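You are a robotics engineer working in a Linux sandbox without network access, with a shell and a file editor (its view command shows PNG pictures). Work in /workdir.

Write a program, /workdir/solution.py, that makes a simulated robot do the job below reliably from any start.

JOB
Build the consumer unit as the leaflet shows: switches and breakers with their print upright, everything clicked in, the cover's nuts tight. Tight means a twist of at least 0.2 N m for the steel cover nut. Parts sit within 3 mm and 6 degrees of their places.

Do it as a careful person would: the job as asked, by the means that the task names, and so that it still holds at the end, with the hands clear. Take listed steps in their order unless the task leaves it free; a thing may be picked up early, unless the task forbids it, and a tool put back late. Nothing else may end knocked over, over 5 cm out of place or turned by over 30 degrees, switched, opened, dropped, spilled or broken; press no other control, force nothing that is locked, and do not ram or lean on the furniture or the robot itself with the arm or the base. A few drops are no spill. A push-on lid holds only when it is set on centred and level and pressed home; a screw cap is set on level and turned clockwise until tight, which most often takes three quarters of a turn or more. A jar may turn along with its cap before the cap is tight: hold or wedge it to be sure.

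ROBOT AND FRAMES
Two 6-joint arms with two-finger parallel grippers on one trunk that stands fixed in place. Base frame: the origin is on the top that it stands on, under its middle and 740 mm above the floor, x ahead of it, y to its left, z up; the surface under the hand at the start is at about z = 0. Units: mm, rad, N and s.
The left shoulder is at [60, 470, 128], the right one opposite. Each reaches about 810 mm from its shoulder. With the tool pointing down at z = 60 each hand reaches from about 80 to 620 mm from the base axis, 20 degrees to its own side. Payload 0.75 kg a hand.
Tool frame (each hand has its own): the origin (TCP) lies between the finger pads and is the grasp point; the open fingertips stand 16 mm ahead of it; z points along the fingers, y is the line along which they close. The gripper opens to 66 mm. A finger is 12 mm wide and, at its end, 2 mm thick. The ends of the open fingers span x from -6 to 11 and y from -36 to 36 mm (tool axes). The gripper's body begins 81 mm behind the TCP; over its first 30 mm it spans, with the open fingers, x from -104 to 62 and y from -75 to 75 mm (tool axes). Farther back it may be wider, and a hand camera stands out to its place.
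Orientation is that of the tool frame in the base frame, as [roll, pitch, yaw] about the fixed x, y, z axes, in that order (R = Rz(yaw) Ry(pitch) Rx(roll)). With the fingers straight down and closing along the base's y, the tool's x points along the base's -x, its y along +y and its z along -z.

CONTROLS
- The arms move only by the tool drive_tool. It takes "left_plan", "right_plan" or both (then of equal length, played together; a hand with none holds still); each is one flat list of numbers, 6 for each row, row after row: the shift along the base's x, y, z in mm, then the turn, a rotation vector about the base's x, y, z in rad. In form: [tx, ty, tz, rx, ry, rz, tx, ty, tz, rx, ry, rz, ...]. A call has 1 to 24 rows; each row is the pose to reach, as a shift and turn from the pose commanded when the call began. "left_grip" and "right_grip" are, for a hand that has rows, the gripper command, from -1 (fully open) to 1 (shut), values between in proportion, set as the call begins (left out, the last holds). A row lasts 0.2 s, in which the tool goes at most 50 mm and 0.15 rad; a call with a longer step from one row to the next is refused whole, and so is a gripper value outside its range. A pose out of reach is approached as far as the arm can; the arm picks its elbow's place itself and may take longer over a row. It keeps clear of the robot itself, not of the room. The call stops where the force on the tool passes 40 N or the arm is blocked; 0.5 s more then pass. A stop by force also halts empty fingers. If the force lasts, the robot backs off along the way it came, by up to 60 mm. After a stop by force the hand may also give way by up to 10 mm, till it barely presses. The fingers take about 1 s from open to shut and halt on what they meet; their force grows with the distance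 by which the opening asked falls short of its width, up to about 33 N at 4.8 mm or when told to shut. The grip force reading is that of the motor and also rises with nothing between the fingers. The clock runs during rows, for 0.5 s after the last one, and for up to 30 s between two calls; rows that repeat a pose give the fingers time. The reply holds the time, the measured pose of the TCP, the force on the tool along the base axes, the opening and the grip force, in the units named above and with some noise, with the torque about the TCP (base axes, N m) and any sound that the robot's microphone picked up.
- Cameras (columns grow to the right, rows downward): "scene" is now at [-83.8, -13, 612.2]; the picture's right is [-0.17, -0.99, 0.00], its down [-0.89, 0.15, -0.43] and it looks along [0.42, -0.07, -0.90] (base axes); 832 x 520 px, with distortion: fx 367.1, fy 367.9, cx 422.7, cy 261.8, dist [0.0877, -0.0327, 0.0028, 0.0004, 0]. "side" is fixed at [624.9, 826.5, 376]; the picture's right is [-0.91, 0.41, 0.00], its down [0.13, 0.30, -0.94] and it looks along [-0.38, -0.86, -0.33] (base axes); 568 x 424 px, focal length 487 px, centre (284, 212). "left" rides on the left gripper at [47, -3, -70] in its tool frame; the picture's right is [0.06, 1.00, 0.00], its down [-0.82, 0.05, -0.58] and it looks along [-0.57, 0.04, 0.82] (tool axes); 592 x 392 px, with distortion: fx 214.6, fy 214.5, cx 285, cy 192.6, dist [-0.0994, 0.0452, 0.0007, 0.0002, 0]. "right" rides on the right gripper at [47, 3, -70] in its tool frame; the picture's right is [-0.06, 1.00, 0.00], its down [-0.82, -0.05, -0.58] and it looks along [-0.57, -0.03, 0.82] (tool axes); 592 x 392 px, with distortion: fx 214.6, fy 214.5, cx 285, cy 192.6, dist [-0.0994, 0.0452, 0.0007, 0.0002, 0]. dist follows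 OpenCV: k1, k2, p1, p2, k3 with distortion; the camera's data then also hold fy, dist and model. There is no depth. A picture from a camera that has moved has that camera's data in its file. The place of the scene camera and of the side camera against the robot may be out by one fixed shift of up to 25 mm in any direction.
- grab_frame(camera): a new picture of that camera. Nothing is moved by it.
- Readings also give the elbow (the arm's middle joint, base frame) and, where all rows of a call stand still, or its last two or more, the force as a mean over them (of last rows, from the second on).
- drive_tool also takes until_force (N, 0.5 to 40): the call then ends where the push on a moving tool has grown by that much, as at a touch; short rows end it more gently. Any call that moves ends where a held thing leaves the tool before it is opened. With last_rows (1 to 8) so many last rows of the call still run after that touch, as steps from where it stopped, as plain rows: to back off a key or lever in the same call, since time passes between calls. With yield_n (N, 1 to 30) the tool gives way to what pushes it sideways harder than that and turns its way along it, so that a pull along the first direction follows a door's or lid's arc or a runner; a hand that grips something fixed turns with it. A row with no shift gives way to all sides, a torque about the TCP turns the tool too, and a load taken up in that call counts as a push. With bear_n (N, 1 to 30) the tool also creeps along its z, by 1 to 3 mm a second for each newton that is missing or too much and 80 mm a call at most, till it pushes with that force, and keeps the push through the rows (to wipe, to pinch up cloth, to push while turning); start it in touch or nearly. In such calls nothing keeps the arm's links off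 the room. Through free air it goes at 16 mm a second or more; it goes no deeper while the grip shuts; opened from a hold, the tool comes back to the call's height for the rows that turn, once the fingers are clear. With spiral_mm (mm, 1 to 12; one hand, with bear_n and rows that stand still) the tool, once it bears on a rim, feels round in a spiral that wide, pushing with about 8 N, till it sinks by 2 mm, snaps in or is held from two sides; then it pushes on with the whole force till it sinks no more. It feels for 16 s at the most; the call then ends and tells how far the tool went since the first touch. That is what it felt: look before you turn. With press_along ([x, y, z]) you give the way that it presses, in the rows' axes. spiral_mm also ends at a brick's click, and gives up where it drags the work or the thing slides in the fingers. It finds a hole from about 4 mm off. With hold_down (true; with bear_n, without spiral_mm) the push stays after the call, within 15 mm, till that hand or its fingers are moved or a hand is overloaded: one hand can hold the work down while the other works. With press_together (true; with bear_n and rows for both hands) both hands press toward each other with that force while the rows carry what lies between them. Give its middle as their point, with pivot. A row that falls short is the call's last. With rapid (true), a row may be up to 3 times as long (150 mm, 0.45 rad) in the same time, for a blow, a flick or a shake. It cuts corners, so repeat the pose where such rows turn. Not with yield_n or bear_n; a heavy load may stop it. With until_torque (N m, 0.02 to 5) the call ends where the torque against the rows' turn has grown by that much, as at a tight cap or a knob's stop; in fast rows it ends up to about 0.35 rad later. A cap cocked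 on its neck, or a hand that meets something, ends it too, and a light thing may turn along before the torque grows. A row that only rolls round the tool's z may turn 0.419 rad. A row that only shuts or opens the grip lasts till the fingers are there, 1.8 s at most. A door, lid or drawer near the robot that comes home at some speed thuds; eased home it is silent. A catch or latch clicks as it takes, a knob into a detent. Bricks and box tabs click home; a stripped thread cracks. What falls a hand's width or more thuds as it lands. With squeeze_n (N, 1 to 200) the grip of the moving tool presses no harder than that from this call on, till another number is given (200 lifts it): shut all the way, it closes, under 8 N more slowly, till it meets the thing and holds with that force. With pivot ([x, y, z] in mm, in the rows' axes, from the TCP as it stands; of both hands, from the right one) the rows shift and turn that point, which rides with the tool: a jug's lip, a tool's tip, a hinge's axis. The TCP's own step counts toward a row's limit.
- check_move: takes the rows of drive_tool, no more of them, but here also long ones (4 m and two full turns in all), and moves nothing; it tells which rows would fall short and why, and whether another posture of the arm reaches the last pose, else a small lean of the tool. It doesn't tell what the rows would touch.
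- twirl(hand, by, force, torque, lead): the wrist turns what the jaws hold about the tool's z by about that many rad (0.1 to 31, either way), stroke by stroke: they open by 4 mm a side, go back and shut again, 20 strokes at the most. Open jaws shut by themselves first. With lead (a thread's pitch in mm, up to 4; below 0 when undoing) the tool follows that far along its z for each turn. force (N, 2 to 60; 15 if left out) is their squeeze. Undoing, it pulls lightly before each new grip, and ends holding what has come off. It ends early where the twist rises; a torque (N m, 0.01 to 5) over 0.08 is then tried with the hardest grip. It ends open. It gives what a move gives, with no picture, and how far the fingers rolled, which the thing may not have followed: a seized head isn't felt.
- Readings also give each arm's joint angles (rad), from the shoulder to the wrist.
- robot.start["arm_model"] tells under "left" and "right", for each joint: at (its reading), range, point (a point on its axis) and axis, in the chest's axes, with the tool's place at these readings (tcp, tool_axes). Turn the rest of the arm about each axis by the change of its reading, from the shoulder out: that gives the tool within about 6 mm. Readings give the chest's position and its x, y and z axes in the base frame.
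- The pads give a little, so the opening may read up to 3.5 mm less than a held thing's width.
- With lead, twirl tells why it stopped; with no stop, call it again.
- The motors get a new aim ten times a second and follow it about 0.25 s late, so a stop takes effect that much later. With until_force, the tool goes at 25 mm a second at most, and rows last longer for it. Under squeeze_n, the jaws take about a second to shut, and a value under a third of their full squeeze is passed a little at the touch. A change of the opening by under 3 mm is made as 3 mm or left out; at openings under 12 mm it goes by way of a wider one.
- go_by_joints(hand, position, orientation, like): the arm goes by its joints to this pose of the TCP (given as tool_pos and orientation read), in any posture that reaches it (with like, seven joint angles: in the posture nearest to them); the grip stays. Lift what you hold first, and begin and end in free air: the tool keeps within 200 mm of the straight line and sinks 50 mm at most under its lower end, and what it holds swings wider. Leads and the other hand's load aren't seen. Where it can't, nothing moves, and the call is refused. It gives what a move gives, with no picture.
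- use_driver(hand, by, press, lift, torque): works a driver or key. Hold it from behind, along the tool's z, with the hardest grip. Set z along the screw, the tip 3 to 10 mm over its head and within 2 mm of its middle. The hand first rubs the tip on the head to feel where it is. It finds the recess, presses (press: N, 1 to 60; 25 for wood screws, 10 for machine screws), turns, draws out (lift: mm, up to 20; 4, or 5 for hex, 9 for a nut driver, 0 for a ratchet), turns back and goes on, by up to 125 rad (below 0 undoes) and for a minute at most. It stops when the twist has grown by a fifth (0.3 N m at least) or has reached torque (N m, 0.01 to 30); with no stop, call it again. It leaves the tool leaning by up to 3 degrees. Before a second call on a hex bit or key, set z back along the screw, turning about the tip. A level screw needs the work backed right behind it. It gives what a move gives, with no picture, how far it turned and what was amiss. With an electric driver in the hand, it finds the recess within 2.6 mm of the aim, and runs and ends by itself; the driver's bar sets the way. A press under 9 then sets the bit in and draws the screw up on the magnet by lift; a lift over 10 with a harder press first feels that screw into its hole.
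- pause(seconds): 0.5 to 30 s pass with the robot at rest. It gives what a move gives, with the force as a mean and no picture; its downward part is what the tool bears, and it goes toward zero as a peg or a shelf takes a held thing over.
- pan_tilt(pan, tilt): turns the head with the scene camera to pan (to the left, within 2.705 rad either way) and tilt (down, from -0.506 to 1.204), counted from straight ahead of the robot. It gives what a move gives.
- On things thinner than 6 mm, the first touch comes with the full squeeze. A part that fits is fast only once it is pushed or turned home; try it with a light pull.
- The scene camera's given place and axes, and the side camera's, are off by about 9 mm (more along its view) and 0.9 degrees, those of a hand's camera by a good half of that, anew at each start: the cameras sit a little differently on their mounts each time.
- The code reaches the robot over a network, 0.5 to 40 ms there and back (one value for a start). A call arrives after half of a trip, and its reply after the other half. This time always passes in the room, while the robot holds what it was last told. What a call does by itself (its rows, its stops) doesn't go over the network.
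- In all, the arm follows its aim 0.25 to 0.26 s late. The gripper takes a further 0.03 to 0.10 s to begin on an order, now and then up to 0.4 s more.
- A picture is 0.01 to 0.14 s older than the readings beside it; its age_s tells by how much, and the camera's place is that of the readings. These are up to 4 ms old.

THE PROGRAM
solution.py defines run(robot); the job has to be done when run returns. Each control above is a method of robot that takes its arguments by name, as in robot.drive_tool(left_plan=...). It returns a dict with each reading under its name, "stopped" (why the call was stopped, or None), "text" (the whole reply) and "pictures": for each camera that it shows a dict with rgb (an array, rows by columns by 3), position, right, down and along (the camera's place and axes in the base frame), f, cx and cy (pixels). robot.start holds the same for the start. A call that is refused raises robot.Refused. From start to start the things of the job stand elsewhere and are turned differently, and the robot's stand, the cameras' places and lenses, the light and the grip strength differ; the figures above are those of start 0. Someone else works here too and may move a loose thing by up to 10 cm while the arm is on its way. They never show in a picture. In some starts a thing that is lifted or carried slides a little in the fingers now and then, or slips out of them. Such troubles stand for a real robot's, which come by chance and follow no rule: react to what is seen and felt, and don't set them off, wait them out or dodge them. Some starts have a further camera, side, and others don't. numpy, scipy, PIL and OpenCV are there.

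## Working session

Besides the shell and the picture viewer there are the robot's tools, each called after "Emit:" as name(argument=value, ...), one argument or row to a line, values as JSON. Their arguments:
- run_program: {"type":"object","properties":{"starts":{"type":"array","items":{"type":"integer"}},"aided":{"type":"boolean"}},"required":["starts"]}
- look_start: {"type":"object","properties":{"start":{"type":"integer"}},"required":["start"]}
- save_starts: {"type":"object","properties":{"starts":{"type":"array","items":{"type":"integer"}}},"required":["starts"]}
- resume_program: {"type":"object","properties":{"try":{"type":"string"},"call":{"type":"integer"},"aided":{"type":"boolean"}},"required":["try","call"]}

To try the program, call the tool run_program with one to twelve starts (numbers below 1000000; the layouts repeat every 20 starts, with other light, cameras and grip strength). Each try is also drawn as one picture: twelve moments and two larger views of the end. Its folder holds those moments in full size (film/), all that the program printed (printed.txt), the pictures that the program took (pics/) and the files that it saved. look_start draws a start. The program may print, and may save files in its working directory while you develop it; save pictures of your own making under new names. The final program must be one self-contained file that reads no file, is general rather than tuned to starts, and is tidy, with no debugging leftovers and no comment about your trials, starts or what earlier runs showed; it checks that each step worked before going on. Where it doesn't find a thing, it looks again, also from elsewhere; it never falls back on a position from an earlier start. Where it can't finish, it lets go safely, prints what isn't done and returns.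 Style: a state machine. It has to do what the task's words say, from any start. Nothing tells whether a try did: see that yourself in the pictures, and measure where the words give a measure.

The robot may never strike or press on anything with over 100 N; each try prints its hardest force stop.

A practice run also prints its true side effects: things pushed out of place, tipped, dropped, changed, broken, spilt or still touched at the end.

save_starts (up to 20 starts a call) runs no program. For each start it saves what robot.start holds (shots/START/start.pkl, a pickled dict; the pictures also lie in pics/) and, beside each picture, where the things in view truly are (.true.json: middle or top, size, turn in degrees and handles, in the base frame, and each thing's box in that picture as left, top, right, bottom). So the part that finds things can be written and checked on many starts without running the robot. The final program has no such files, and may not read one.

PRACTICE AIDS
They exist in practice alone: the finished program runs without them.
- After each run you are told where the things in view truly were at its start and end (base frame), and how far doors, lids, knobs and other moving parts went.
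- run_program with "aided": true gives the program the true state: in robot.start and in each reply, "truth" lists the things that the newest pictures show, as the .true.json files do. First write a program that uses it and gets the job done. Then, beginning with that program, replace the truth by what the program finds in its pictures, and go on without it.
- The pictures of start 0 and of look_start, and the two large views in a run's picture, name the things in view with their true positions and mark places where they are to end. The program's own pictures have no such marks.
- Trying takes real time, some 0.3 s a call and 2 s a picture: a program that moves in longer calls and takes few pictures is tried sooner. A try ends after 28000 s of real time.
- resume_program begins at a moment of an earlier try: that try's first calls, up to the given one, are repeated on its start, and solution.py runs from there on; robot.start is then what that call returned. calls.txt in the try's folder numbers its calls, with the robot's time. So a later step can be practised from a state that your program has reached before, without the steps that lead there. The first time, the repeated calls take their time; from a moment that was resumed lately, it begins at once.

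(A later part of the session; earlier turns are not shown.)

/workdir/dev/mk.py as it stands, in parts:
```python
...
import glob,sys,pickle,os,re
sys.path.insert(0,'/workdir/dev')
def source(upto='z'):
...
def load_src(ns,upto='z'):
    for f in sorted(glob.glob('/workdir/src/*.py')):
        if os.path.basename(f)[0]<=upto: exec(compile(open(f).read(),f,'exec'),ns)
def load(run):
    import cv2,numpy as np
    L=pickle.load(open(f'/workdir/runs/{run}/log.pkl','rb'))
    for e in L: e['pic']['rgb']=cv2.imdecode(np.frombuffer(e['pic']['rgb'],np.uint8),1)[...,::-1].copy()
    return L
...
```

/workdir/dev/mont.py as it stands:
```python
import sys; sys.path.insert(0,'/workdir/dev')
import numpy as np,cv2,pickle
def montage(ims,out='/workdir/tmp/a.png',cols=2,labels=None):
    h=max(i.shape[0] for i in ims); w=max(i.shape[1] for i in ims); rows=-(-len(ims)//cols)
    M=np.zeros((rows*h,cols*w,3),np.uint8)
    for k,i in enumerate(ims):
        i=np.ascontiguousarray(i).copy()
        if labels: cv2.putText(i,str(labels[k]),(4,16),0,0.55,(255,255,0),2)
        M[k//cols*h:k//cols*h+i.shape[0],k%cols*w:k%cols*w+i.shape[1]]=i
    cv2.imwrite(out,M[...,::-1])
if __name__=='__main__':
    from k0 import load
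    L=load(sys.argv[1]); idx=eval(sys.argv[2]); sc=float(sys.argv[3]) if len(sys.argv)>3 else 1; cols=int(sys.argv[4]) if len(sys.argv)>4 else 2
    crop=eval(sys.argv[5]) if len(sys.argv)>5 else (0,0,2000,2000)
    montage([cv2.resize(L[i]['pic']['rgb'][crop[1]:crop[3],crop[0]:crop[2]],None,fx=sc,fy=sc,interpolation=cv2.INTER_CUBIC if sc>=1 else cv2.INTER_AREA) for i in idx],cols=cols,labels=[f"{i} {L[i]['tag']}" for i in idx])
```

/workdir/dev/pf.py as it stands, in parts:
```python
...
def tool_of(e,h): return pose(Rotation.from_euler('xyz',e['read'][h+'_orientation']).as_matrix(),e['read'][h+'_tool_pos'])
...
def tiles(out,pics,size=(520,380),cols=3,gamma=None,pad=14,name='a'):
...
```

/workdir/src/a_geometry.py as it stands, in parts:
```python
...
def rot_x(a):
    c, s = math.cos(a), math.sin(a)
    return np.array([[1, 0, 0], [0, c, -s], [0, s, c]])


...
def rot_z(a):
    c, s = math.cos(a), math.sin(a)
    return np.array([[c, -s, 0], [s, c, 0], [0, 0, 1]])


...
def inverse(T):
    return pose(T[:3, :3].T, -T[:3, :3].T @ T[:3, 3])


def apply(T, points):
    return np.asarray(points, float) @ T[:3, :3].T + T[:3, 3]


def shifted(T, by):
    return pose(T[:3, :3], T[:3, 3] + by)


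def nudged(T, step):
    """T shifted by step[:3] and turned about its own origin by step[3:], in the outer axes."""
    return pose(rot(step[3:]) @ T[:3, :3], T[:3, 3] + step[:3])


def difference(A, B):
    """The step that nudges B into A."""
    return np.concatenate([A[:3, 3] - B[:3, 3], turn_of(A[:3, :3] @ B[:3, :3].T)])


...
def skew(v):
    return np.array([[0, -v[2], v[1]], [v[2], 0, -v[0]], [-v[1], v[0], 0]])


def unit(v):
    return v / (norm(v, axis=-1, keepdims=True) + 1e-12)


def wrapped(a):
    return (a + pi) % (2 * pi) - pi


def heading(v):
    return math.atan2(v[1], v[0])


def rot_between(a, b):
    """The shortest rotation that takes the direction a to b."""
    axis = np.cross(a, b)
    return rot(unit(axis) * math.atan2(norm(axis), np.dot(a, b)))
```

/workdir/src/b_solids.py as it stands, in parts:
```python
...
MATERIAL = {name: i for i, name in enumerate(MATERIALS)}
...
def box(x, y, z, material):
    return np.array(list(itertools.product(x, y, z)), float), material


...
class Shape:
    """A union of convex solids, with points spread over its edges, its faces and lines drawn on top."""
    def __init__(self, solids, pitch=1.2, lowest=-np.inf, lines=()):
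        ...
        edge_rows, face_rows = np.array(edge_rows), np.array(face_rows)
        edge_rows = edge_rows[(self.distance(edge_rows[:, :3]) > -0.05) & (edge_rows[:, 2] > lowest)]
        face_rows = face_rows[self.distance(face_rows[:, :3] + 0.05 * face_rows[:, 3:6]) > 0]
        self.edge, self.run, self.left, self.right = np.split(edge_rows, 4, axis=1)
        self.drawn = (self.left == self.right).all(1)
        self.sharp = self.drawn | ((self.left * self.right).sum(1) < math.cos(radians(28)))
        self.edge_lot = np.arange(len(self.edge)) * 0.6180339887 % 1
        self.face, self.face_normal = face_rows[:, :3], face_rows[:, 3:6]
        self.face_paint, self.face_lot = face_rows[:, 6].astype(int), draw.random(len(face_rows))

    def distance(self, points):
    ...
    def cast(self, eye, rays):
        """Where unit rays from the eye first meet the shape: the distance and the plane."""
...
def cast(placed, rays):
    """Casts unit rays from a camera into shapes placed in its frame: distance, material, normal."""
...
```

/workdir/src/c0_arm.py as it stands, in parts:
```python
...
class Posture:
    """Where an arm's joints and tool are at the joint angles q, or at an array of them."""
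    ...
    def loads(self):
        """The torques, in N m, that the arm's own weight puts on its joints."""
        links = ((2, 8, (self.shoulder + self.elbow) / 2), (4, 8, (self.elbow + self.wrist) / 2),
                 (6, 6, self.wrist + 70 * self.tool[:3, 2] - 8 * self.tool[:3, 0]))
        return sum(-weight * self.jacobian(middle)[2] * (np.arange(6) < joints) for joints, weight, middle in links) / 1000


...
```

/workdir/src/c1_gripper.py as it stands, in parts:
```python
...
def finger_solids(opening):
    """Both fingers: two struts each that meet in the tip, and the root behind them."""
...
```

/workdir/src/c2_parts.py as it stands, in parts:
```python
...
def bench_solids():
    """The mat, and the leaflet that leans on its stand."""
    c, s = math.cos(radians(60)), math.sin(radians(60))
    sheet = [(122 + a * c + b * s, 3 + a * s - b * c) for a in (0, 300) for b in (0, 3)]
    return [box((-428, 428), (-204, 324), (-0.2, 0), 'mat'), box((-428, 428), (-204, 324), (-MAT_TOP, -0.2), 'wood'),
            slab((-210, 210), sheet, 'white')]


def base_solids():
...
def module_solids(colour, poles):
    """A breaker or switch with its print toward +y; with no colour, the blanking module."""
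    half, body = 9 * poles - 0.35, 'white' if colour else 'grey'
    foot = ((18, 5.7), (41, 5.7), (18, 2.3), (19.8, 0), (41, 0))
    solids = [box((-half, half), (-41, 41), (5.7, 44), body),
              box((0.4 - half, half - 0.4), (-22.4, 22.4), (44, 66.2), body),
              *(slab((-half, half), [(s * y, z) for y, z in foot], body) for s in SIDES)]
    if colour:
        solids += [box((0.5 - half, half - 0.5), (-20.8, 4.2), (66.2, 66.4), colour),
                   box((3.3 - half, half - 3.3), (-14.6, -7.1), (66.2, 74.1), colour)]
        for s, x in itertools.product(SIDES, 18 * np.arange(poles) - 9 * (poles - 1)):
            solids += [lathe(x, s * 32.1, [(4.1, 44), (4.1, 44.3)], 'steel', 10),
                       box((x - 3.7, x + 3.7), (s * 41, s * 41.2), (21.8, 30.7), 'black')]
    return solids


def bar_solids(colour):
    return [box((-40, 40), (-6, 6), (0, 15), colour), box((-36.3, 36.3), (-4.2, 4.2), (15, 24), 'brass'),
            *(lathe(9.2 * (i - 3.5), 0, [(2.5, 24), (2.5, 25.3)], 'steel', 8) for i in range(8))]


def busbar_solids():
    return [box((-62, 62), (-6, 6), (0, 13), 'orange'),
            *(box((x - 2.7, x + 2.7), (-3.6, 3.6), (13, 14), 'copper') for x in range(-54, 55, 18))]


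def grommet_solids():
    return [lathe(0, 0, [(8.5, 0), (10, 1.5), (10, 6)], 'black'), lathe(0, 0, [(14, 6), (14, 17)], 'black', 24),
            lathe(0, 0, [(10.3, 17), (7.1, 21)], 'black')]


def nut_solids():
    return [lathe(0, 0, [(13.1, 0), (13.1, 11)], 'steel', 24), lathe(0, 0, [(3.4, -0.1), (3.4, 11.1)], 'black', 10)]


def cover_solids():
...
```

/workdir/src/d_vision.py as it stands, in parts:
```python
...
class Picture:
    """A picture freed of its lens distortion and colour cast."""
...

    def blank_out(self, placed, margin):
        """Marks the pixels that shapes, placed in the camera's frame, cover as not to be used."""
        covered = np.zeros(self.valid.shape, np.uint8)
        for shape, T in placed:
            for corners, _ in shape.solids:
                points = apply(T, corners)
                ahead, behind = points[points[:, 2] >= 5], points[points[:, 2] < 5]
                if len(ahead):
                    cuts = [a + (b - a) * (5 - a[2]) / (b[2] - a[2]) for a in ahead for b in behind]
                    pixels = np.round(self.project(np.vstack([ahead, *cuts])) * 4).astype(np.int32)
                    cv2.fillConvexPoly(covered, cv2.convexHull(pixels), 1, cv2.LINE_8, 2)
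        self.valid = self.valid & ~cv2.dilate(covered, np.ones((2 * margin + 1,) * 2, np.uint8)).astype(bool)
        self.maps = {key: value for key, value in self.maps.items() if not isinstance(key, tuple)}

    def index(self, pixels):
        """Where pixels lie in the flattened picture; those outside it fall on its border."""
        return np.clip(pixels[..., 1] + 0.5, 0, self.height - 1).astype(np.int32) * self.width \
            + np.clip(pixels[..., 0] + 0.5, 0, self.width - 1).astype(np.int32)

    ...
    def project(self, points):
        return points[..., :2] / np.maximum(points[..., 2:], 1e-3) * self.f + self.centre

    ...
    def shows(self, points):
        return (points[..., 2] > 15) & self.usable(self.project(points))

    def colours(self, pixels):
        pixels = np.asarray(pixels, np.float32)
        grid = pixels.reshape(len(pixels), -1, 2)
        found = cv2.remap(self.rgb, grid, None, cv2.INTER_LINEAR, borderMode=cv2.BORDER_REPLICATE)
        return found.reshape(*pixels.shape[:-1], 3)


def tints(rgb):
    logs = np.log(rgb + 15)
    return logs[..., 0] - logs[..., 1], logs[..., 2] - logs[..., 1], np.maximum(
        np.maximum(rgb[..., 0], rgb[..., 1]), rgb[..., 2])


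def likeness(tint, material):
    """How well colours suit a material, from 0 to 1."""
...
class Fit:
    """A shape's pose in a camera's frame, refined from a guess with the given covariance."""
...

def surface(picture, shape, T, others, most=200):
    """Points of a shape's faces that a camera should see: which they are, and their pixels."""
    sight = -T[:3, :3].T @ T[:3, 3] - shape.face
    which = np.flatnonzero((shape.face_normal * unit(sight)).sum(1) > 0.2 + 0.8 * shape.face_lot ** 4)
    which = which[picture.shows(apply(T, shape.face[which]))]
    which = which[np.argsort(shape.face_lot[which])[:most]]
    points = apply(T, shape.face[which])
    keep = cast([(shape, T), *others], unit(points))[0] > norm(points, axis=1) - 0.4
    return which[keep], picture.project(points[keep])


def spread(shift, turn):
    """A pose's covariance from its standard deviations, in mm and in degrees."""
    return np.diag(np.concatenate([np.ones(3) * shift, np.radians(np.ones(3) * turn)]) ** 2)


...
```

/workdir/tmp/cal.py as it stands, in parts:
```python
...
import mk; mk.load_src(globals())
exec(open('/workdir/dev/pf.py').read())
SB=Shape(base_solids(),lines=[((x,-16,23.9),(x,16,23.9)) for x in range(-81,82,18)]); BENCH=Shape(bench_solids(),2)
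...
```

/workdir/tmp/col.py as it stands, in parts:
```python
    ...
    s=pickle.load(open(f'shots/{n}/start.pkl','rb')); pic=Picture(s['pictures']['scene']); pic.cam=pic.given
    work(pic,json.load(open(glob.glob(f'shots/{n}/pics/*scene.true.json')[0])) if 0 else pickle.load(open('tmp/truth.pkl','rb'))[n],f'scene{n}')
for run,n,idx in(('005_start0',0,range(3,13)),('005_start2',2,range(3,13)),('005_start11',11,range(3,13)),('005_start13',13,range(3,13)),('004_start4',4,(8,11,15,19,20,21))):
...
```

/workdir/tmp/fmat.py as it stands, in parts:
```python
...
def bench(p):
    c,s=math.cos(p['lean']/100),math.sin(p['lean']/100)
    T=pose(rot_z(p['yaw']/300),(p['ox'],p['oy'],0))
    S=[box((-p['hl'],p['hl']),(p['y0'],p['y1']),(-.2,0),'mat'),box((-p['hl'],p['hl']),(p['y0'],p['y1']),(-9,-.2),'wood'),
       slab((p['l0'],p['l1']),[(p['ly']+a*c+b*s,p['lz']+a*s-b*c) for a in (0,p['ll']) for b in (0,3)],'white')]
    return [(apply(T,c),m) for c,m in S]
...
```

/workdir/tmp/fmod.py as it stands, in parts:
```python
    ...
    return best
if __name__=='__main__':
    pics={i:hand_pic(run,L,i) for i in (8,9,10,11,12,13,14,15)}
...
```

```bash
cd /workdir; export OMP_NUM_THREADS=1 OPENBLAS_NUM_THREADS=1
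cat >> src/c1_gripper.py <<'EOF'


# The rail, the motor, the blind housing and the camera.
HAND_BODY = [box((-30, 20), (-76, 76), (-108, -76), 'robot'), box((-38, 22), (-25, 25), (-200, -105), 'robot'),
             box((-106, -36), (-23, 23), (-140, -86), 'robot'), box((20, 64), (-17, 17), (-102, -64), 'robot')]
EOF
cat > src/c3_kinds.py <<'EOF'


class Kind:
    """What the parts of one sort share: their shape, how they lie, and which turns leave them the same."""

    def __init__(self, name, solids, pitch, ups, halves=(), round_=False, lines=()):
        self.name, self.shape, self.round = name, Shape(solids, pitch, lines=lines), round_
        self.same = [pose(R, self.shape.middle - R @ self.shape.middle)
                     for R in [np.eye(3)] + [rot(np.array(axis) * pi) for axis in halves]]
        self.rests = [rot_between(np.array(up, float), UP) if up[2] >= 0 else rot_x(pi) for up in ups]
        self.blocks = np.array([(c.min(0), c.max(0)) for c, _ in solids if np.ptp(c, axis=0).min() > 1.5])
        self.stances = []
        for rest, yaw in itertools.product(self.rests, np.radians(np.arange(0, 360, 10))):
            if all(self.turn_between(rot_z(yaw) @ rest, R) > 0.05 for R in self.stances[-36:]):
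                self.stances.append(rot_z(yaw) @ rest)

    def turn_between(self, A, B):
        """The least turn that makes two orientations look the same."""
        if self.round:
            return min(math.acos(np.clip(A[:, 2] @ B @ same[:3, 2], -1, 1)) for same in self.same)
        return min(math.acos(np.clip((np.sum(A * (B @ same[:3, :3])) - 1) / 2, -1, 1)) for same in self.same)

    def resting(self, R, middle, ground):
        """The pose with this orientation that has its middle over a point and touches the ground."""
        return pose(R, (*(middle[:2] - (R @ self.shape.middle)[:2]), ground - (self.shape.hull @ R[2]).min()))


X, Y, Z = np.eye(3)
MODULE_UPS = (Z, X, -X, Y, -Y)
BENCH = Kind('bench', bench_solids(), 3.0, [Z])
BASE = Kind('base', base_solids(), 1.2, [Z], lines=[((x, -16, 23.9), (x, 16, 23.9)) for x in range(-81, 82, 18)])
COVER = Kind('cover', cover_solids(), 1.5, [Z], [Z])
GROMMET = Kind('grommet', grommet_solids(), 0.6, [Z, -Z, X], round_=True)
NUT = Kind('nut', nut_solids(), 0.6, [Z, X], [X], round_=True)
BUSBAR = Kind('busbar', busbar_solids(), 0.8, [Z, Y, -Z], [Z])
EARTH_BAR = Kind('earth bar', bar_solids('green'), 0.8, [Z, Y, -Z], [Z])
NEUTRAL_BAR = Kind('neutral bar', bar_solids('blue'), 0.8, [Z, Y, -Z], [Z])
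MAIN_SWITCH = Kind('main switch', module_solids('red', 2), 1.0, MODULE_UPS)
TRIP_SWITCH = Kind('trip switch', module_solids('black', 2), 1.0, MODULE_UPS)
YELLOW = Kind('yellow breaker', module_solids('yellow', 1), 1.0, MODULE_UPS)
BLUE = Kind('blue breaker', module_solids('blue', 1), 1.0, MODULE_UPS)
GREEN = Kind('green breaker', module_solids('green', 1), 1.0, MODULE_UPS)
BLANK = Kind('blanking module', module_solids(None, 1), 1.0, [Z, X, Y, -Z], [Z])
BARS = (BUSBAR, EARTH_BAR, NEUTRAL_BAR)
MODULES = (MAIN_SWITCH, TRIP_SWITCH, YELLOW, BLUE, GREEN, BLANK)

# The leaflet's steps: a kind of part, and its seat in the base.
STEPS = [(kind, pose(None, seat)) for kind, seat in (
    *((GROMMET, (*hole, FLOOR + 0.1)) for hole in HOLES),
    *((kind, (*seat[:2], FLOOR)) for kind, seat in zip(BARS, BAR_SEATS.values())),
    *((kind, (x, 0, 19)) for kind, x in ((MAIN_SWITCH, -81), (TRIP_SWITCH, -45), (YELLOW, -18), (YELLOW, 0), (BLUE, 18),
                                         (BLUE, 36), (GREEN, 54), (GREEN, 72), (BLANK, 90))),
    (COVER, (0, 0, 15.3)),
    *((NUT, (*stud, 66.3)) for stud in STUDS))]
EOF
cat > src/e_belief.py <<'EOF'


# ---------------------------------------------------------------- what is believed about the poses

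class Belief:
    """A Kalman filter over the errors of everything that is only estimated."""

    def __init__(self):
        self.covariance, self.owners = np.zeros((0, 0)), []

    def enrol(self, owner, size):
        owner.belief, owner.slots = self, slice(len(self.covariance), len(self.covariance) + size)
        self.covariance = np.pad(self.covariance, (0, size))
        self.owners.append(owner)

    def fade(self, owner, kept, added):
        """Keeps a share of an owner's error and adds a new one with the given covariance."""
        self.covariance[owner.slots] *= kept
        self.covariance[:, owner.slots] *= kept
        self.covariance[owner.slots, owner.slots] += added

    def update(self, slopes, information, pull):
        across = self.covariance @ slopes.T
        gain = across @ np.linalg.inv(np.eye(len(slopes)) + information @ slopes @ across)
        self.covariance -= gain @ information @ across.T
        self.covariance = (self.covariance + self.covariance.T) / 2
        step = gain @ pull
        for owner in self.owners:
            owner.correct(step[owner.slots])


def lever(arm, R=np.eye(3)):
    """Carries a shift and turn, given in the axes R, over to a point at the end of an arm."""
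    return np.block([[R, -skew(arm) @ R], [np.zeros((3, 3)), R]])


class Frame:
    """Something with an estimated pose against its parent, or against the robot's base."""

    def __init__(self, belief, local, doubt, parent=None):
        belief.enrol(self, 6)
        self.put(local, doubt, parent)

    def put(self, local, doubt, parent=None):
        self.local, self.parent = local, parent
        self.belief.fade(self, 0, doubt)

    def loosen(self, doubt):
        self.belief.fade(self, 1, doubt)

    def correct(self, step):
        self.local = nudged(self.local, step)

    @property
    def pose(self):
        return self.parent.pose @ self.local if self.parent else self.local

    def slopes(self, point):
        """How a point that rides on this frame shifts and turns with each of the belief's errors."""
        slopes = self.parent.slopes(point) if self.parent else np.zeros((6, len(self.belief.covariance)))
        slopes[:, self.slots] += lever(point - self.pose[:3, 3], self.parent.pose[:3, :3] if self.parent else np.eye(3))
        return slopes


class Linkage:
    """An arm whose joints truly stand off their readings, by a fixed amount and with their load."""

    def __init__(self, belief, side):
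        belief.enrol(self, 12)
        belief.fade(self, 0, np.diag(np.array([12, 8, 12, 35, 15, 25, 0, 1, 2, 15, 15, 0]) / 1000) ** 2)
        self.side, self.errors = side, np.zeros(12)

    def read(self, q):
        self.q, self.loads = q, Posture(self.side, q).loads()
        self.correct(0)

    def correct(self, step):
        self.errors += step
        self.posture = Posture(self.side, self.q + self.offsets(self.loads))
        self.pose = self.posture.tool

    def offsets(self, loads):
        return self.errors[:6] + self.errors[6:] * loads

    def slopes(self, point):
        slopes, jacobian = np.zeros((6, len(self.belief.covariance))), self.posture.jacobian(point)
        slopes[:, self.slots] = np.hstack([jacobian, jacobian * self.loads])
        return slopes


class Thing(Frame):
    """A part: loose, held by a hand's tool, or seated in the base."""

    def __init__(self, belief, kind, local, doubt):
        super().__init__(belief, local, doubt)
        self.kind = kind

    @property
    def middle(self):
        return apply(self.pose, self.kind.shape.middle)
EOF
cat > src/f_view.py <<'EOF'


# ---------------------------------------------------------------- looking

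TABLE = np.array([(70, -640), (700, 640)])


class Camera(Frame):
    def __init__(self, belief, name, local, doubt, parent=None):
        super().__init__(belief, local, doubt, parent)
        self.name, self.gains = name, np.ones(3)

    def balance(self, colours):
        """Sets the gains so that the bright, nearly grey ones among these colours come out grey."""
        for width in (0.22, 0.1):
            red, blue, bright = tints(colours)
            grey = colours[(np.hypot(red, blue) < width) & (bright > 110) & (bright < 235)]
            if len(grey) > 20:
                change = np.median(grey[:, 1:2] / grey, axis=0)
                self.gains, colours = self.gains * change, colours * change


class Scene:
    """The things that are known, and the ground under them."""

    def __init__(self):
        self.belief, self.things, self.bench, self.base = Belief(), [], None, None

    def ground(self, points):
        points = np.asarray(points, float)[..., :2]
        if not self.bench:
            return np.zeros(points.shape[:-1])
        local = (points - self.bench.pose[:2, 3]) @ self.bench.pose[:2, :2]
        return MAT_TOP * ((local > BENCH.shape.low[:2]) & (local < BENCH.shape.high[:2])).all(-1)

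    def laid(self, kind, R, middle, shift, turn):
        """Where a part comes to rest over a point, and the doubt about that, which is more on the mat's edge."""
        T = kind.resting(R, middle, 0)
        if kind in (BENCH, BASE):
            return T if kind is BENCH else shifted(T, UP * MAT_TOP), spread((shift, shift, 0.3), (0.1, 0.1, turn))
        hull = apply(T, kind.shape.hull)
        feet = hull[hull[:, 2] < MAT_TOP - 1]
        under = self.ground(feet + 4 * unit(feet - feet.mean(0)))
        if np.ptp(under) == 0:
            return shifted(T, UP * under[0]), spread((shift, shift, 0.4), (0.4, 0.4, turn))
        tilt = min(12, 450 / np.ptp(feet[:, :2], axis=0).min())
        return shifted(T, UP * (under.mean() + self.ground(middle)) / 2), spread((shift, shift, 4), (tilt, tilt, turn))

    def loose(self, kinds=None):
        return [thing for thing in self.things if not thing.parent and thing.kind not in (BENCH, BASE)
                and (kinds is None or thing.kind in kinds)]

    def missing(self, kind):
        """How many parts of a kind the leaflet has that are not known."""
        wanted = 1 if kind in (BENCH, BASE) else sum(step[0] is kind for step in STEPS)
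        return wanted - sum(thing.kind is kind for thing in self.things)


class Sighting:
    """A kind of part, fitted to a picture from a guess at its pose, and how well it suits the picture."""

    def __init__(self, view, kind, guess, doubt, others):
        self.kind, self.guess, self.doubt = kind, guess, doubt
        eye, picture, shape = view.camera.pose, view.picture, kind.shape
        into = lever(np.zeros(3), eye[:3, :3].T)
        self.fit = fit = Fit(picture, shape, inverse(eye) @ guess, into @ doubt @ into.T + spread(0.2, 0.1), others)
        self.pose = eye @ fit.pose
        self.colour, self.share = colour_match(picture, shape, fit.pose, others)
        self.quality = fit.match * self.colour


def colour_match(picture, shape, T, others):
    """How well a shape's faces have their colours, small patches counting more, and what share of them shows."""
    which, pixels, share = surface(picture, shape, T, others)
    if not len(which):
        return 0.0, 0.0
    paint = shape.face_paint[which]
    weight = np.bincount(paint)[paint] ** -0.6
    return float(likeness(tints(picture.colours(pixels)), paint) @ weight / weight.sum()), share


class View:
    """One picture, with the robot blanked out, and what it tells about the scene."""

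    def __init__(self, scene, camera, shot, robot_solids):
        self.scene, self.camera, self.picture = scene, camera, Picture(shot, camera.gains)
        for solids, margin in robot_solids:
            self.picture.blank_out(self.picture.covered([apply(inverse(camera.pose), c) for c in solids], margin))

    def placed(self, without=()):
        into = inverse(self.camera.pose)
        return [(thing.kind.shape, into @ thing.pose) for thing in self.scene.things
                if thing not in without and thing.kind is not BENCH]

    def slopes(self, frame, point):
        return frame.slopes(point) - self.camera.slopes(point)

    def doubt(self, frame, point):
        slopes = self.slopes(frame, point)
        return slopes @ self.scene.belief.covariance @ slopes.T

    def sight(self, thing):
        return Sighting(self, thing.kind, thing.pose, self.doubt(thing, thing.pose[:3, 3]), self.placed([thing]))

    def take(self, thing, fit):
        """Lets a fit of a thing correct the belief."""
        eye, distance = self.camera.pose, norm(fit.pose[:3, 3])
        floor = spread(0.1 + 0.0006 * distance, 0.1 + 5 / thing.kind.shape.radius)
        floor[:3, :3] += np.outer(fit.pose[:3, 3], fit.pose[:3, 3]) * (0.002 + 0.1 / thing.kind.shape.radius) ** 2
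        softer = np.linalg.inv(np.eye(6) + fit.information @ floor)
        pull = fit.pull + fit.information @ difference(fit.pose, inverse(eye) @ thing.pose)
        slopes = lever(np.zeros(3), eye[:3, :3].T) @ self.slopes(thing, thing.pose[:3, 3])
        self.scene.belief.update(slopes, softer @ fit.information, softer @ pull)

    def track(self, thing):
        """Corrects the belief by a thing where it is expected, and tells whether it showed there."""
        sighting = self.sight(thing)
        if sighting.fit.match < 0.6 or sighting.colour < 0.55 or sighting.fit.support < 10:
            return False
        self.take(thing, sighting.fit)
        return True

    def guesses(self, kind, spots, free):
        """A kind's stances over spots on the ground, scored by how much of the free picture they explain."""
        picture, shape, into = self.picture, kind.shape, inverse(self.camera.pose)
        picked = np.argsort(shape.face_lot * np.bincount(shape.face_paint)[shape.face_paint] ** 0.3)[:130]
        paint = shape.face_paint[picked]
        area = shape.face_area * np.bincount(shape.face_paint)[paint] / np.bincount(paint)[paint]
        suits = picture.suits([*paint, MATERIAL['mat'], MATERIAL['wood']])
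        bare = np.maximum(suits[MATERIAL['mat']], suits[MATERIAL['wood']])
        materials, row = np.unique(paint, return_inverse=True)
        worth = (1.5 * suits[materials] - 0.5 - 0.7 * bare * (1 - suits[materials])).astype(np.float32) * free
        ground, rows, top = self.scene.ground(spots), [], None
        for stance, R in enumerate(kind.stances):
            middles = np.column_stack([spots, ground + R[2] @ shape.middle - (shape.hull @ R[2]).min()])
            offsets = ((shape.face[picked] - shape.middle) @ (into[:3, :3] @ R).T).astype(np.float32)
            normals = (shape.face_normal[picked] @ (into[:3, :3] @ R).T).astype(np.float32)
            seen, live = apply(into, middles).astype(np.float32), np.arange(len(spots))
            live = live[seen[:, 2] > 30]
            for count, least in ((10, 0.05), (35, 0.15), (130, 0.2)):
                some = np.flatnonzero(shape.face_normal[picked] @ R[2] > -0.9)[:count]
                weight = np.maximum(-unit(seen[live]) @ normals[some].T, 0) * area[some]
                score = (worth[row[some], picture.index(picture.project(seen[live, None] + offsets[some]))] * weight).sum(1)
                keep = score > least * weight.sum(1)
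                live, score = live[keep], score[keep]
            rows.append(np.column_stack([score, np.full(len(live), stance), middles[live]]))
        rows = np.vstack(rows)
        return rows[np.argsort(-rows[:, 0])]
EOF
python3 - <<'EOF'
s=open('/workdir/src/d_vision.py').read()
a=s.index("    def blank_out"); b=s.index("    def index(")
s=s[:a]+'''    def covered(self, solids, margin):
        """The pixels that convex solids, given by their corners in the camera's frame, cover."""
        mask = np.zeros(self.valid.shape, np.uint8)
        for corners in solids:
            ahead, behind = corners[corners[:, 2] >= 5], corners[corners[:, 2] < 5]
            if len(ahead):
                cuts = ahead[:, None] + (behind - ahead[:, None]) * (5 - ahead[:, None, 2:]) / (behind - ahead[:, None])[..., 2:]
                pixels = np.round(self.project(np.vstack([ahead, *cuts])) * 4).astype(np.int32)
                cv2.fillConvexPoly(mask, cv2.convexHull(pixels), 1, cv2.LINE_8, 2)
        return cv2.dilate(mask, np.ones((2 * margin + 1,) * 2, np.uint8)).astype(bool)

    def blank_out(self, mask):
        self.valid = self.valid & ~mask

'''+s[b:]
a=s.index("def surface("); b=s.index("def spread(")
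s=s[:a]+'''def surface(picture, shape, T, others, most=200):
    """Points of a shape's faces that a camera should see: which, their pixels, and their share of all."""
    sight = -T[:3, :3].T @ T[:3, 3] - shape.face
    which = np.flatnonzero((shape.face_normal * unit(sight)).sum(1) > 0.2)
    facing = len(which)
    which = which[picture.shows(apply(T, shape.face[which]))]
    share = len(which) / max(facing, 1)
    which = which[np.argsort(shape.face_rank[which])[:most]]
    points = apply(T, shape.face[which])
    own = cast([(shape, T)], unit(points))[0] > norm(points, axis=1) - 0.4
    keep = own & (cast(others, unit(points))[0] > norm(points, axis=1) - 0.4)
    return which[keep], picture.project(points[keep]), share * keep.sum() / max(own.sum(), 1)


'''+s[b:]
open('/workdir/src/d_vision.py','w').write(s)
s=open('/workdir/src/b_solids.py').read()
s=s.replace("""        self.face_paint, self.face_lot = face_rows[:, 6].astype(int), draw.random(len(face_rows))
""","""        self.face_paint, self.face_area = face_rows[:, 6].astype(int), (2.5 * pitch) ** 2
        self.face_rank = draw.random(len(face_rows)) * np.bincount(self.face_paint)[self.face_paint] ** 0.4
""")
open('/workdir/src/b_solids.py','w').write(s)
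s=open('/workdir/src/f_view.py').read()
s=s.replace("np.argsort(shape.face_lot * np.bincount(shape.face_paint)[shape.face_paint] ** 0.3)[:130]","np.argsort(shape.face_rank)[:130]").replace("ground, rows, top = self.scene.ground(spots), [], None","ground, rows = self.scene.ground(spots), []")
s+='''
    def find(self, kinds, centre, radius, without=(), patience=4):
        """Yields the best sighting at each place near a point where something unexplained looks like these kinds."""
        picture, scene = self.picture, self.scene
        pitch = max(4.0, kinds[0].shape.radius / 11)
        spots = np.mgrid[-radius:radius:pitch, -radius:radius:pitch].reshape(2, -1).T
        spots = spots[norm(spots, axis=1) <= radius] + centre[:2]
        spots = spots[((spots > TABLE[0]) & (spots < TABLE[1])).all(1)]
        known = None
        while patience:
            if known != [thing for thing in scene.things if thing not in without]:
                known, others = [thing for thing in scene.things if thing not in without], self.placed(without)
                solids = [apply(inverse(self.camera.pose) @ thing.pose, corners) for thing in known
                          for corners, material in thing.kind.shape.solids if material not in ('mat', 'wood')]
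                free = (picture.valid & ~picture.covered(solids, 1)).ravel()
                guesses = [self.guesses(kind, spots, free) for kind in kinds]
            if not any(map(len, guesses)):
                return
            place = max((rows[0] for rows in guesses if len(rows)), key=lambda row: row[0])[2:4]
            reach = 8 + 0.35 * kinds[0].shape.radius
            tries = []
            for kind, rows in zip(kinds, guesses):
                rows, chosen = rows[norm(rows[:, 2:4] - place, axis=1) < reach][:150], []
                for row in rows:
                    R = kind.stances[int(row[1])]
                    if all(kind.turn_between(R, other) > 0.4 or norm(row[2:4] - at) > 0.7 * reach for other, at in chosen):
                        chosen.append((R, row[2:4]))
                        tries.append((row[0] * 0.95 ** len(chosen), kind, R, row[2:4]))
            tries.sort(key=lambda attempt: -attempt[0])
            sightings = []
            for score, kind, R, at in tries[:10]:
                if score > 0.5 * tries[0][0]:
                    guess, doubt = scene.laid(kind, R, at, pitch, 8)
                    doubt += self.doubt(scene.bench or STILL, guess[:3, 3])
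                    sightings.append(Sighting(self, kind, guess, doubt, others))
                    sightings[-1].score = score
            self.tried = sightings
            best = max(sightings, key=lambda sighting: sighting.quality)
            spots = spots[norm(spots - place, axis=1) > reach]
            guesses = [rows[norm(rows[:, 2:4] - place, axis=1) > reach] for rows in guesses]
            if best.quality > 0.5:
                yield best
            else:
                patience -= 1

    def adopt(self, sighting, thing=None):
        """Makes a sighting a new thing, or the new state of a known one."""
        scene, kind = self.scene, sighting.kind
        rest = min(kind.stances, key=lambda R: -R[2] @ sighting.pose[2, :3])
        level = rot_between(sighting.pose[:3, :3] @ rest[2], UP) @ sighting.pose[:3, :3]
        local, doubt = scene.laid(kind, level, apply(sighting.pose, kind.shape.middle), 50, 20)
        if thing is None:
            thing = Thing(scene.belief, kind, local, doubt)
            scene.things.append(thing)
        thing.kind = kind
        thing.put(local, doubt)
        self.take(thing, sighting.fit)
        return thing
'''
s=s.replace("doubt += self.doubt(scene.bench or STILL, guess[:3, 3])","doubt += self.doubt(scene.bench, guess[:3, 3])").replace("return frame.slopes(point) - self.camera.slopes(point)","return (frame.slopes(point) if frame else 0) - self.camera.slopes(point)")
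open('/workdir/src/f_view.py','w').write(s)
EOF
cat > tmp/det.py <<'EOF'
import sys,pickle,time; sys.path.insert(0,'/workdir/dev')
import mk; t=time.time(); mk.load_src(globals(),'f'); print('load %.1f'%(time.time()-t))
exec(open('/workdir/dev/pf.py').read())
TR=pickle.load(open('tmp/truth.pkl','rb'))
KEY={'base':BASE,'cover':COVER,'grommet':GROMMET,'busbar':BUSBAR,'earth':EARTH_BAR,'neutral':NEUTRAL_BAR,'main':MAIN_SWITCH,'trip':TRIP_SWITCH,'yellow b':YELLOW,'blue b':BLUE,'green b':GREEN,'blanking':BLANK}
def inventory(shot,solids,n,verbose=True):
    scene=Scene(); pic=Picture(shot); cam=Camera(scene.belief,'scene',pic.given,spread(16,1)); cam.balance(pic.rgb[::3,::3].reshape(-1,3))
    v=View(scene,cam,shot,solids); log=[]; fits=[]
    for kinds in ([BENCH],[BASE],[COVER],[MAIN_SWITCH,TRIP_SWITCH,YELLOW,BLUE,GREEN,BLANK],[BUSBAR],[EARTH_BAR],[NEUTRAL_BAR],[GROMMET,NUT]):
        t=time.time()
        for s in v.find(kinds,np.array([385.,0]),700):
            th=v.adopt(s); th.s=s; th.tried=v.tried; fits.append(s.fit); s.fit.pic=v.picture
            if s.kind is BENCH: scene.bench=th
            if s.kind is BASE: scene.base=th
            if all(scene.missing(k)<=0 for k in kinds): break
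        log.append(time.time()-t)
    print(n,'gains',cam.gains.round(2),'times',np.round(log,1))
    tr=[dict(t,kind=[k for a,k in KEY.items() if a in t['name']][0]) for t in TR[n]]
    if scene.base:
        b=[t for t in tr if t['kind'] is BASE][0]; W=pose(rot_z(radians(b['yaw'])),(*b['centre'][:2],9))@inverse(scene.base.pose)
    else: W=np.eye(4)
    used=[]; ok=[]
    for th in scene.things[1:]:
        m=apply(W,th.middle); t=min(tr,key=lambda t:norm(m-t['centre'])); d=norm(m-t['centre']); tilt=np.degrees(np.arccos(np.clip(th.pose[2,2],-1,1)))
        good=t['kind'] is th.kind and d<8 and abs(tilt-t['tilt'])<15 and (th.kind not in MODULES[:5] or tilt>20 or abs(wrapped(heading((W@th.pose)[:3,0])-radians(t['yaw'])))<.3)
        if good: used.append(t); ok.append('%.2f'%th.s.quality)
        elif th.kind is NUT and d>20: ok.append('N%.2f'%th.s.quality)
        else: print('   BAD',th.kind.name,m.round(),'tilt %.0f'%tilt,'q %.2f m %.2f sup %.0f sh %.2f'%(th.s.quality,th.s.fit.match,th.s.fit.support,th.s.share),'|',t['name'],'%.0f'%d,t['tilt'],'|',[(s.kind.name[:4],round(s.score),round(float(s.quality),2)) for s in th.tried][:6])
    print('   ok',*ok,'MISSED',[(t['name'],t['centre'][:2]) for t in tr if not any(t is u for u in used)])
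    return v,fits
if __name__=='__main__':
    P=[];F=[]
    for run in sys.argv[1:]:
        L=mk.load(run); e=L[0]; solids=[apply(tool_of(e,h),c) for h in SHOULDERS for c,_ in HAND_BODY+finger_solids(66)]+[box((-50,170),(s*360,s*580),(0,160),0)[0] for s in SIDES]
        v,f=inventory(e['pic'],[(solids,6)],int(run.split('start')[1])%20); P.append(v.picture); F+=f[1:]
    tiles(F,P[:4],(950,480),2)
EOF
timeout 550 python3 tmp/det.py 005_start0 005_start2 005_start11 005_start13 2>&1 | tail -40
```

```text
load 2.9
0 gains [0.98 1.   0.99] times [  1.4   1.5   2.6 118.4   1.7   3.9   3.9  15.1]
   BAD cover [ 357. -364.   34.] tilt 0 q 0.79 m 0.96 sup 397 sh 0.93 | white front cover 10 0.0 | [('cove', 38253, 0.79), ('cove', 22340, 0.79)]
   BAD busbar [ 155. -151.    7.] tilt 179 q 0.79 m 0.91 sup 60 sh 1.00 | orange busbar 7 20.0 | [('busb', 1544, 0.79), ('busb', 1412, 0.54), ('busb', 1338, 0.71), ('busb', 1097, 0.68), ('busb', 813, 0.7)]
   BAD earth bar [178.  15.   6.] tilt 90 q 0.79 m 0.94 sup 69 sh 1.00 | green earth bar 10 90.0 | [('eart', 1415, 0.79), ('eart', 1279, 0.55), ('eart', 1076, 0.79), ('eart', 887, 0.31), ('eart', 824, 0.57), ('eart', 778, 0.31)]
   BAD neutral bar [178. 153.  12.] tilt 180 q 0.68 m 0.86 sup 51 sh 1.00 | blue neutral bar 6 90.0 | [('neut', 1160, 0.68), ('neut', 969, 0.56), ('neut', 754, 0.56), ('neut', 678, 0.67)]
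   BAD grommet [444. 296.  10.] tilt 0 q 0.82 m 0.91 sup 22 sh 1.00 | cable grommet 14 0.0 | [('grom', 667, 0.72), ('grom', 613, 0.74), ('grom', 577, 0.75), ('nut', 547, 0.79), ('grom', 528, 0.7), ('grom', 496, 0.65)]
   ok MISSED [('black trip switch', [531.0, 280.0]), ('blue breaker', [310.0, 354.0]), ('blue breaker', [313.0, 204.0]), ('blue neutral bar', [175.0, 149.0]), ('cable grommet', [436.0, 289.0]), ('cable grommet', [493.0, 415.0]), ('consumer unit base', [367.0, -35.0]), ('green breaker', [311.0, 304.0]), ('green breaker', [438.0, 211.0]), ('green earth bar', [174.0, 14.0]), ('grey blanking module', [420.0, -227.0]), ('orange busbar', [154.0, -149.0]), ('red main switch', [435.0, 341.0]), ('white front cover', [353.0, -360.0]), ('yellow breaker', [312.0, 254.0]), ('yellow breaker', [314.0, 154.0])]
2 gains [0.96 1.   1.02] times [ 1.3  3.5  0.6 85.8  2.   3.7  3.7  5.2]
   BAD cover [ 406. -467.   34.] tilt 1 q 0.69 m 0.91 sup 395 sh 0.99 | white front cover 11 0.0 | [('cove', 40109, 0.69), ('cove', 29431, 0.69), ('cove', 24647, 0.69)]
   BAD busbar [ 226. -142.    6.] tilt 90 q 0.89 m 0.97 sup 92 sh 1.00 | orange busbar 11 0.0 | [('busb', 1409, 0.89), ('busb', 1209, 0.89), ('busb', 1066, 0.89), ('busb', 916, 0.86), ('busb', 767, 0.73)]
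   BAD earth bar [187. 104.  12.] tilt 179 q 0.62 m 0.72 sup 44 sh 1.00 | green earth bar 4 95.0 | [('eart', 1452, 0.62), ('eart', 1148, 0.49), ('eart', 980, 0.62), ('eart', 806, 0.42)]
   BAD neutral bar [196. 288.  12.] tilt 180 q 0.57 m 0.72 sup 48 sh 1.00 | blue neutral bar 4 104.0 | [('neut', 1098, 0.41), ('neut', 957, 0.57), ('neut', 777, 0.41)]
   ok MISSED [('black trip switch', [566.0, 231.0]), ('blue breaker', [363.0, 187.0]), ('blue breaker', [366.0, 337.0]), ('blue neutral bar', [197.0, 285.0]), ('cable grommet', [290.0, 338.0]), ('cable grommet', [615.0, 391.0]), ('consumer unit base', [409.0, -53.0]), ('green breaker', [365.0, 287.0]), ('green breaker', [489.0, 190.0]), ('green earth bar', [189.0, 100.0]), ('grey blanking module', [406.0, -238.0]), ('orange busbar', [223.0, -138.0]), ('red main switch', [465.0, 380.0]), ('white front cover', [400.0, -464.0]), ('yellow breaker', [363.0, 137.0]), ('yellow breaker', [364.0, 237.0])]
11 gains [0.98 1.   1.  ] times [ 0.1  2.6  0.8 79.   1.7  3.5  3.7  9. ]
   BAD busbar [ 286. -129.    7.] tilt 180 q 0.81 m 0.93 sup 52 sh 1.00 | orange busbar 32 0.0 | [('busb', 1547, 0.81), ('busb', 1408, 0.81), ('busb', 1301, 0.66), ('busb', 1106, 0.73), ('busb', 881, 0.81)]
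   BAD earth bar [225.   2.   6.] tilt 90 q 0.76 m 0.91 sup 59 sh 1.00 | green earth bar 33 90.0 | [('eart', 1387, 0.58), ('eart', 1293, 0.76), ('eart', 985, 0.76), ('eart', 857, 0.33), ('eart', 732, 0.58)]
   BAD neutral bar [200. 125.  13.] tilt 180 q 0.54 m 0.77 sup 43 sh 1.00 | blue neutral bar 28 90.0 | [('neut', 910, 0.54), ('neut', 830, 0.4), ('neut', 635, 0.54), ('neut', 577, 0.4)]
   ok MISSED [('black trip switch', [506.0, 333.0]), ('blue breaker', [360.0, 174.0]), ('blue breaker', [360.0, 324.0]), ('blue neutral bar', [192.0, 99.0]), ('cable grommet', [193.0, 278.0]), ('cable grommet', [250.0, 348.0]), ('consumer unit base', [404.0, -52.0]), ('green breaker', [360.0, 274.0]), ('green breaker', [485.0, 179.0]), ('green earth bar', [211.0, -26.0]), ('grey blanking module', [357.0, -231.0]), ('orange busbar', [271.0, -156.0]), ('red main switch', [581.0, 216.0]), ('white front cover', [441.0, -403.0]), ('yellow breaker', [360.0, 224.0]), ('yellow breaker', [361.0, 124.0])]
13 gains [0.93 1.   1.02] times [ 1.4  1.2  0.9 65.4  1.9  3.6  3.5  5.7]
   BAD busbar [ 316. -317.   16.] tilt 179 q 0.77 m 0.91 sup 43 sh 1.00 | orange busbar 1 0.0 | [('busb', 1412, 0.76), ('busb', 1099, 0.74), ('busb', 1005, 0.72), ('busb', 895, 0.77), ('busb', 748, 0.75)]
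   BAD earth bar [287.  85.  22.] tilt 180 q 0.75 m 0.88 sup 45 sh 1.00 | green earth bar 7 90.0 | [('eart', 1310, 0.75), ('eart', 1020, 0.64), ('eart', 871, 0.73)]
   BAD neutral bar [200. -41.  22.] tilt 172 q 0.73 m 0.94 sup 37 sh 1.00 | blue neutral bar 10 97.0 | [('neut', 1021, 0.73), ('neut', 871, 0.68), ('neut', 756, 0.48), ('neut', 597, 0.31)]
   ok 0.69 0.82 MISSED [('black trip switch', [543.0, 253.0]), ('blue breaker', [353.0, 307.0]), ('blue breaker', [357.0, 157.0]), ('blue neutral bar', [204.0, -47.0]), ('cable grommet', [195.0, 11.0]), ('cable grommet', [498.0, 104.0]), ('green breaker', [355.0, 257.0]), ('green breaker', [482.0, 165.0]), ('green earth bar', [289.0, 86.0]), ('grey blanking module', [430.0, -262.0]), ('orange busbar', [316.0, -316.0]), ('red main switch', [524.0, 367.0]), ('yellow breaker', [356.0, 207.0]), ('yellow breaker', [358.0, 107.0])]
```

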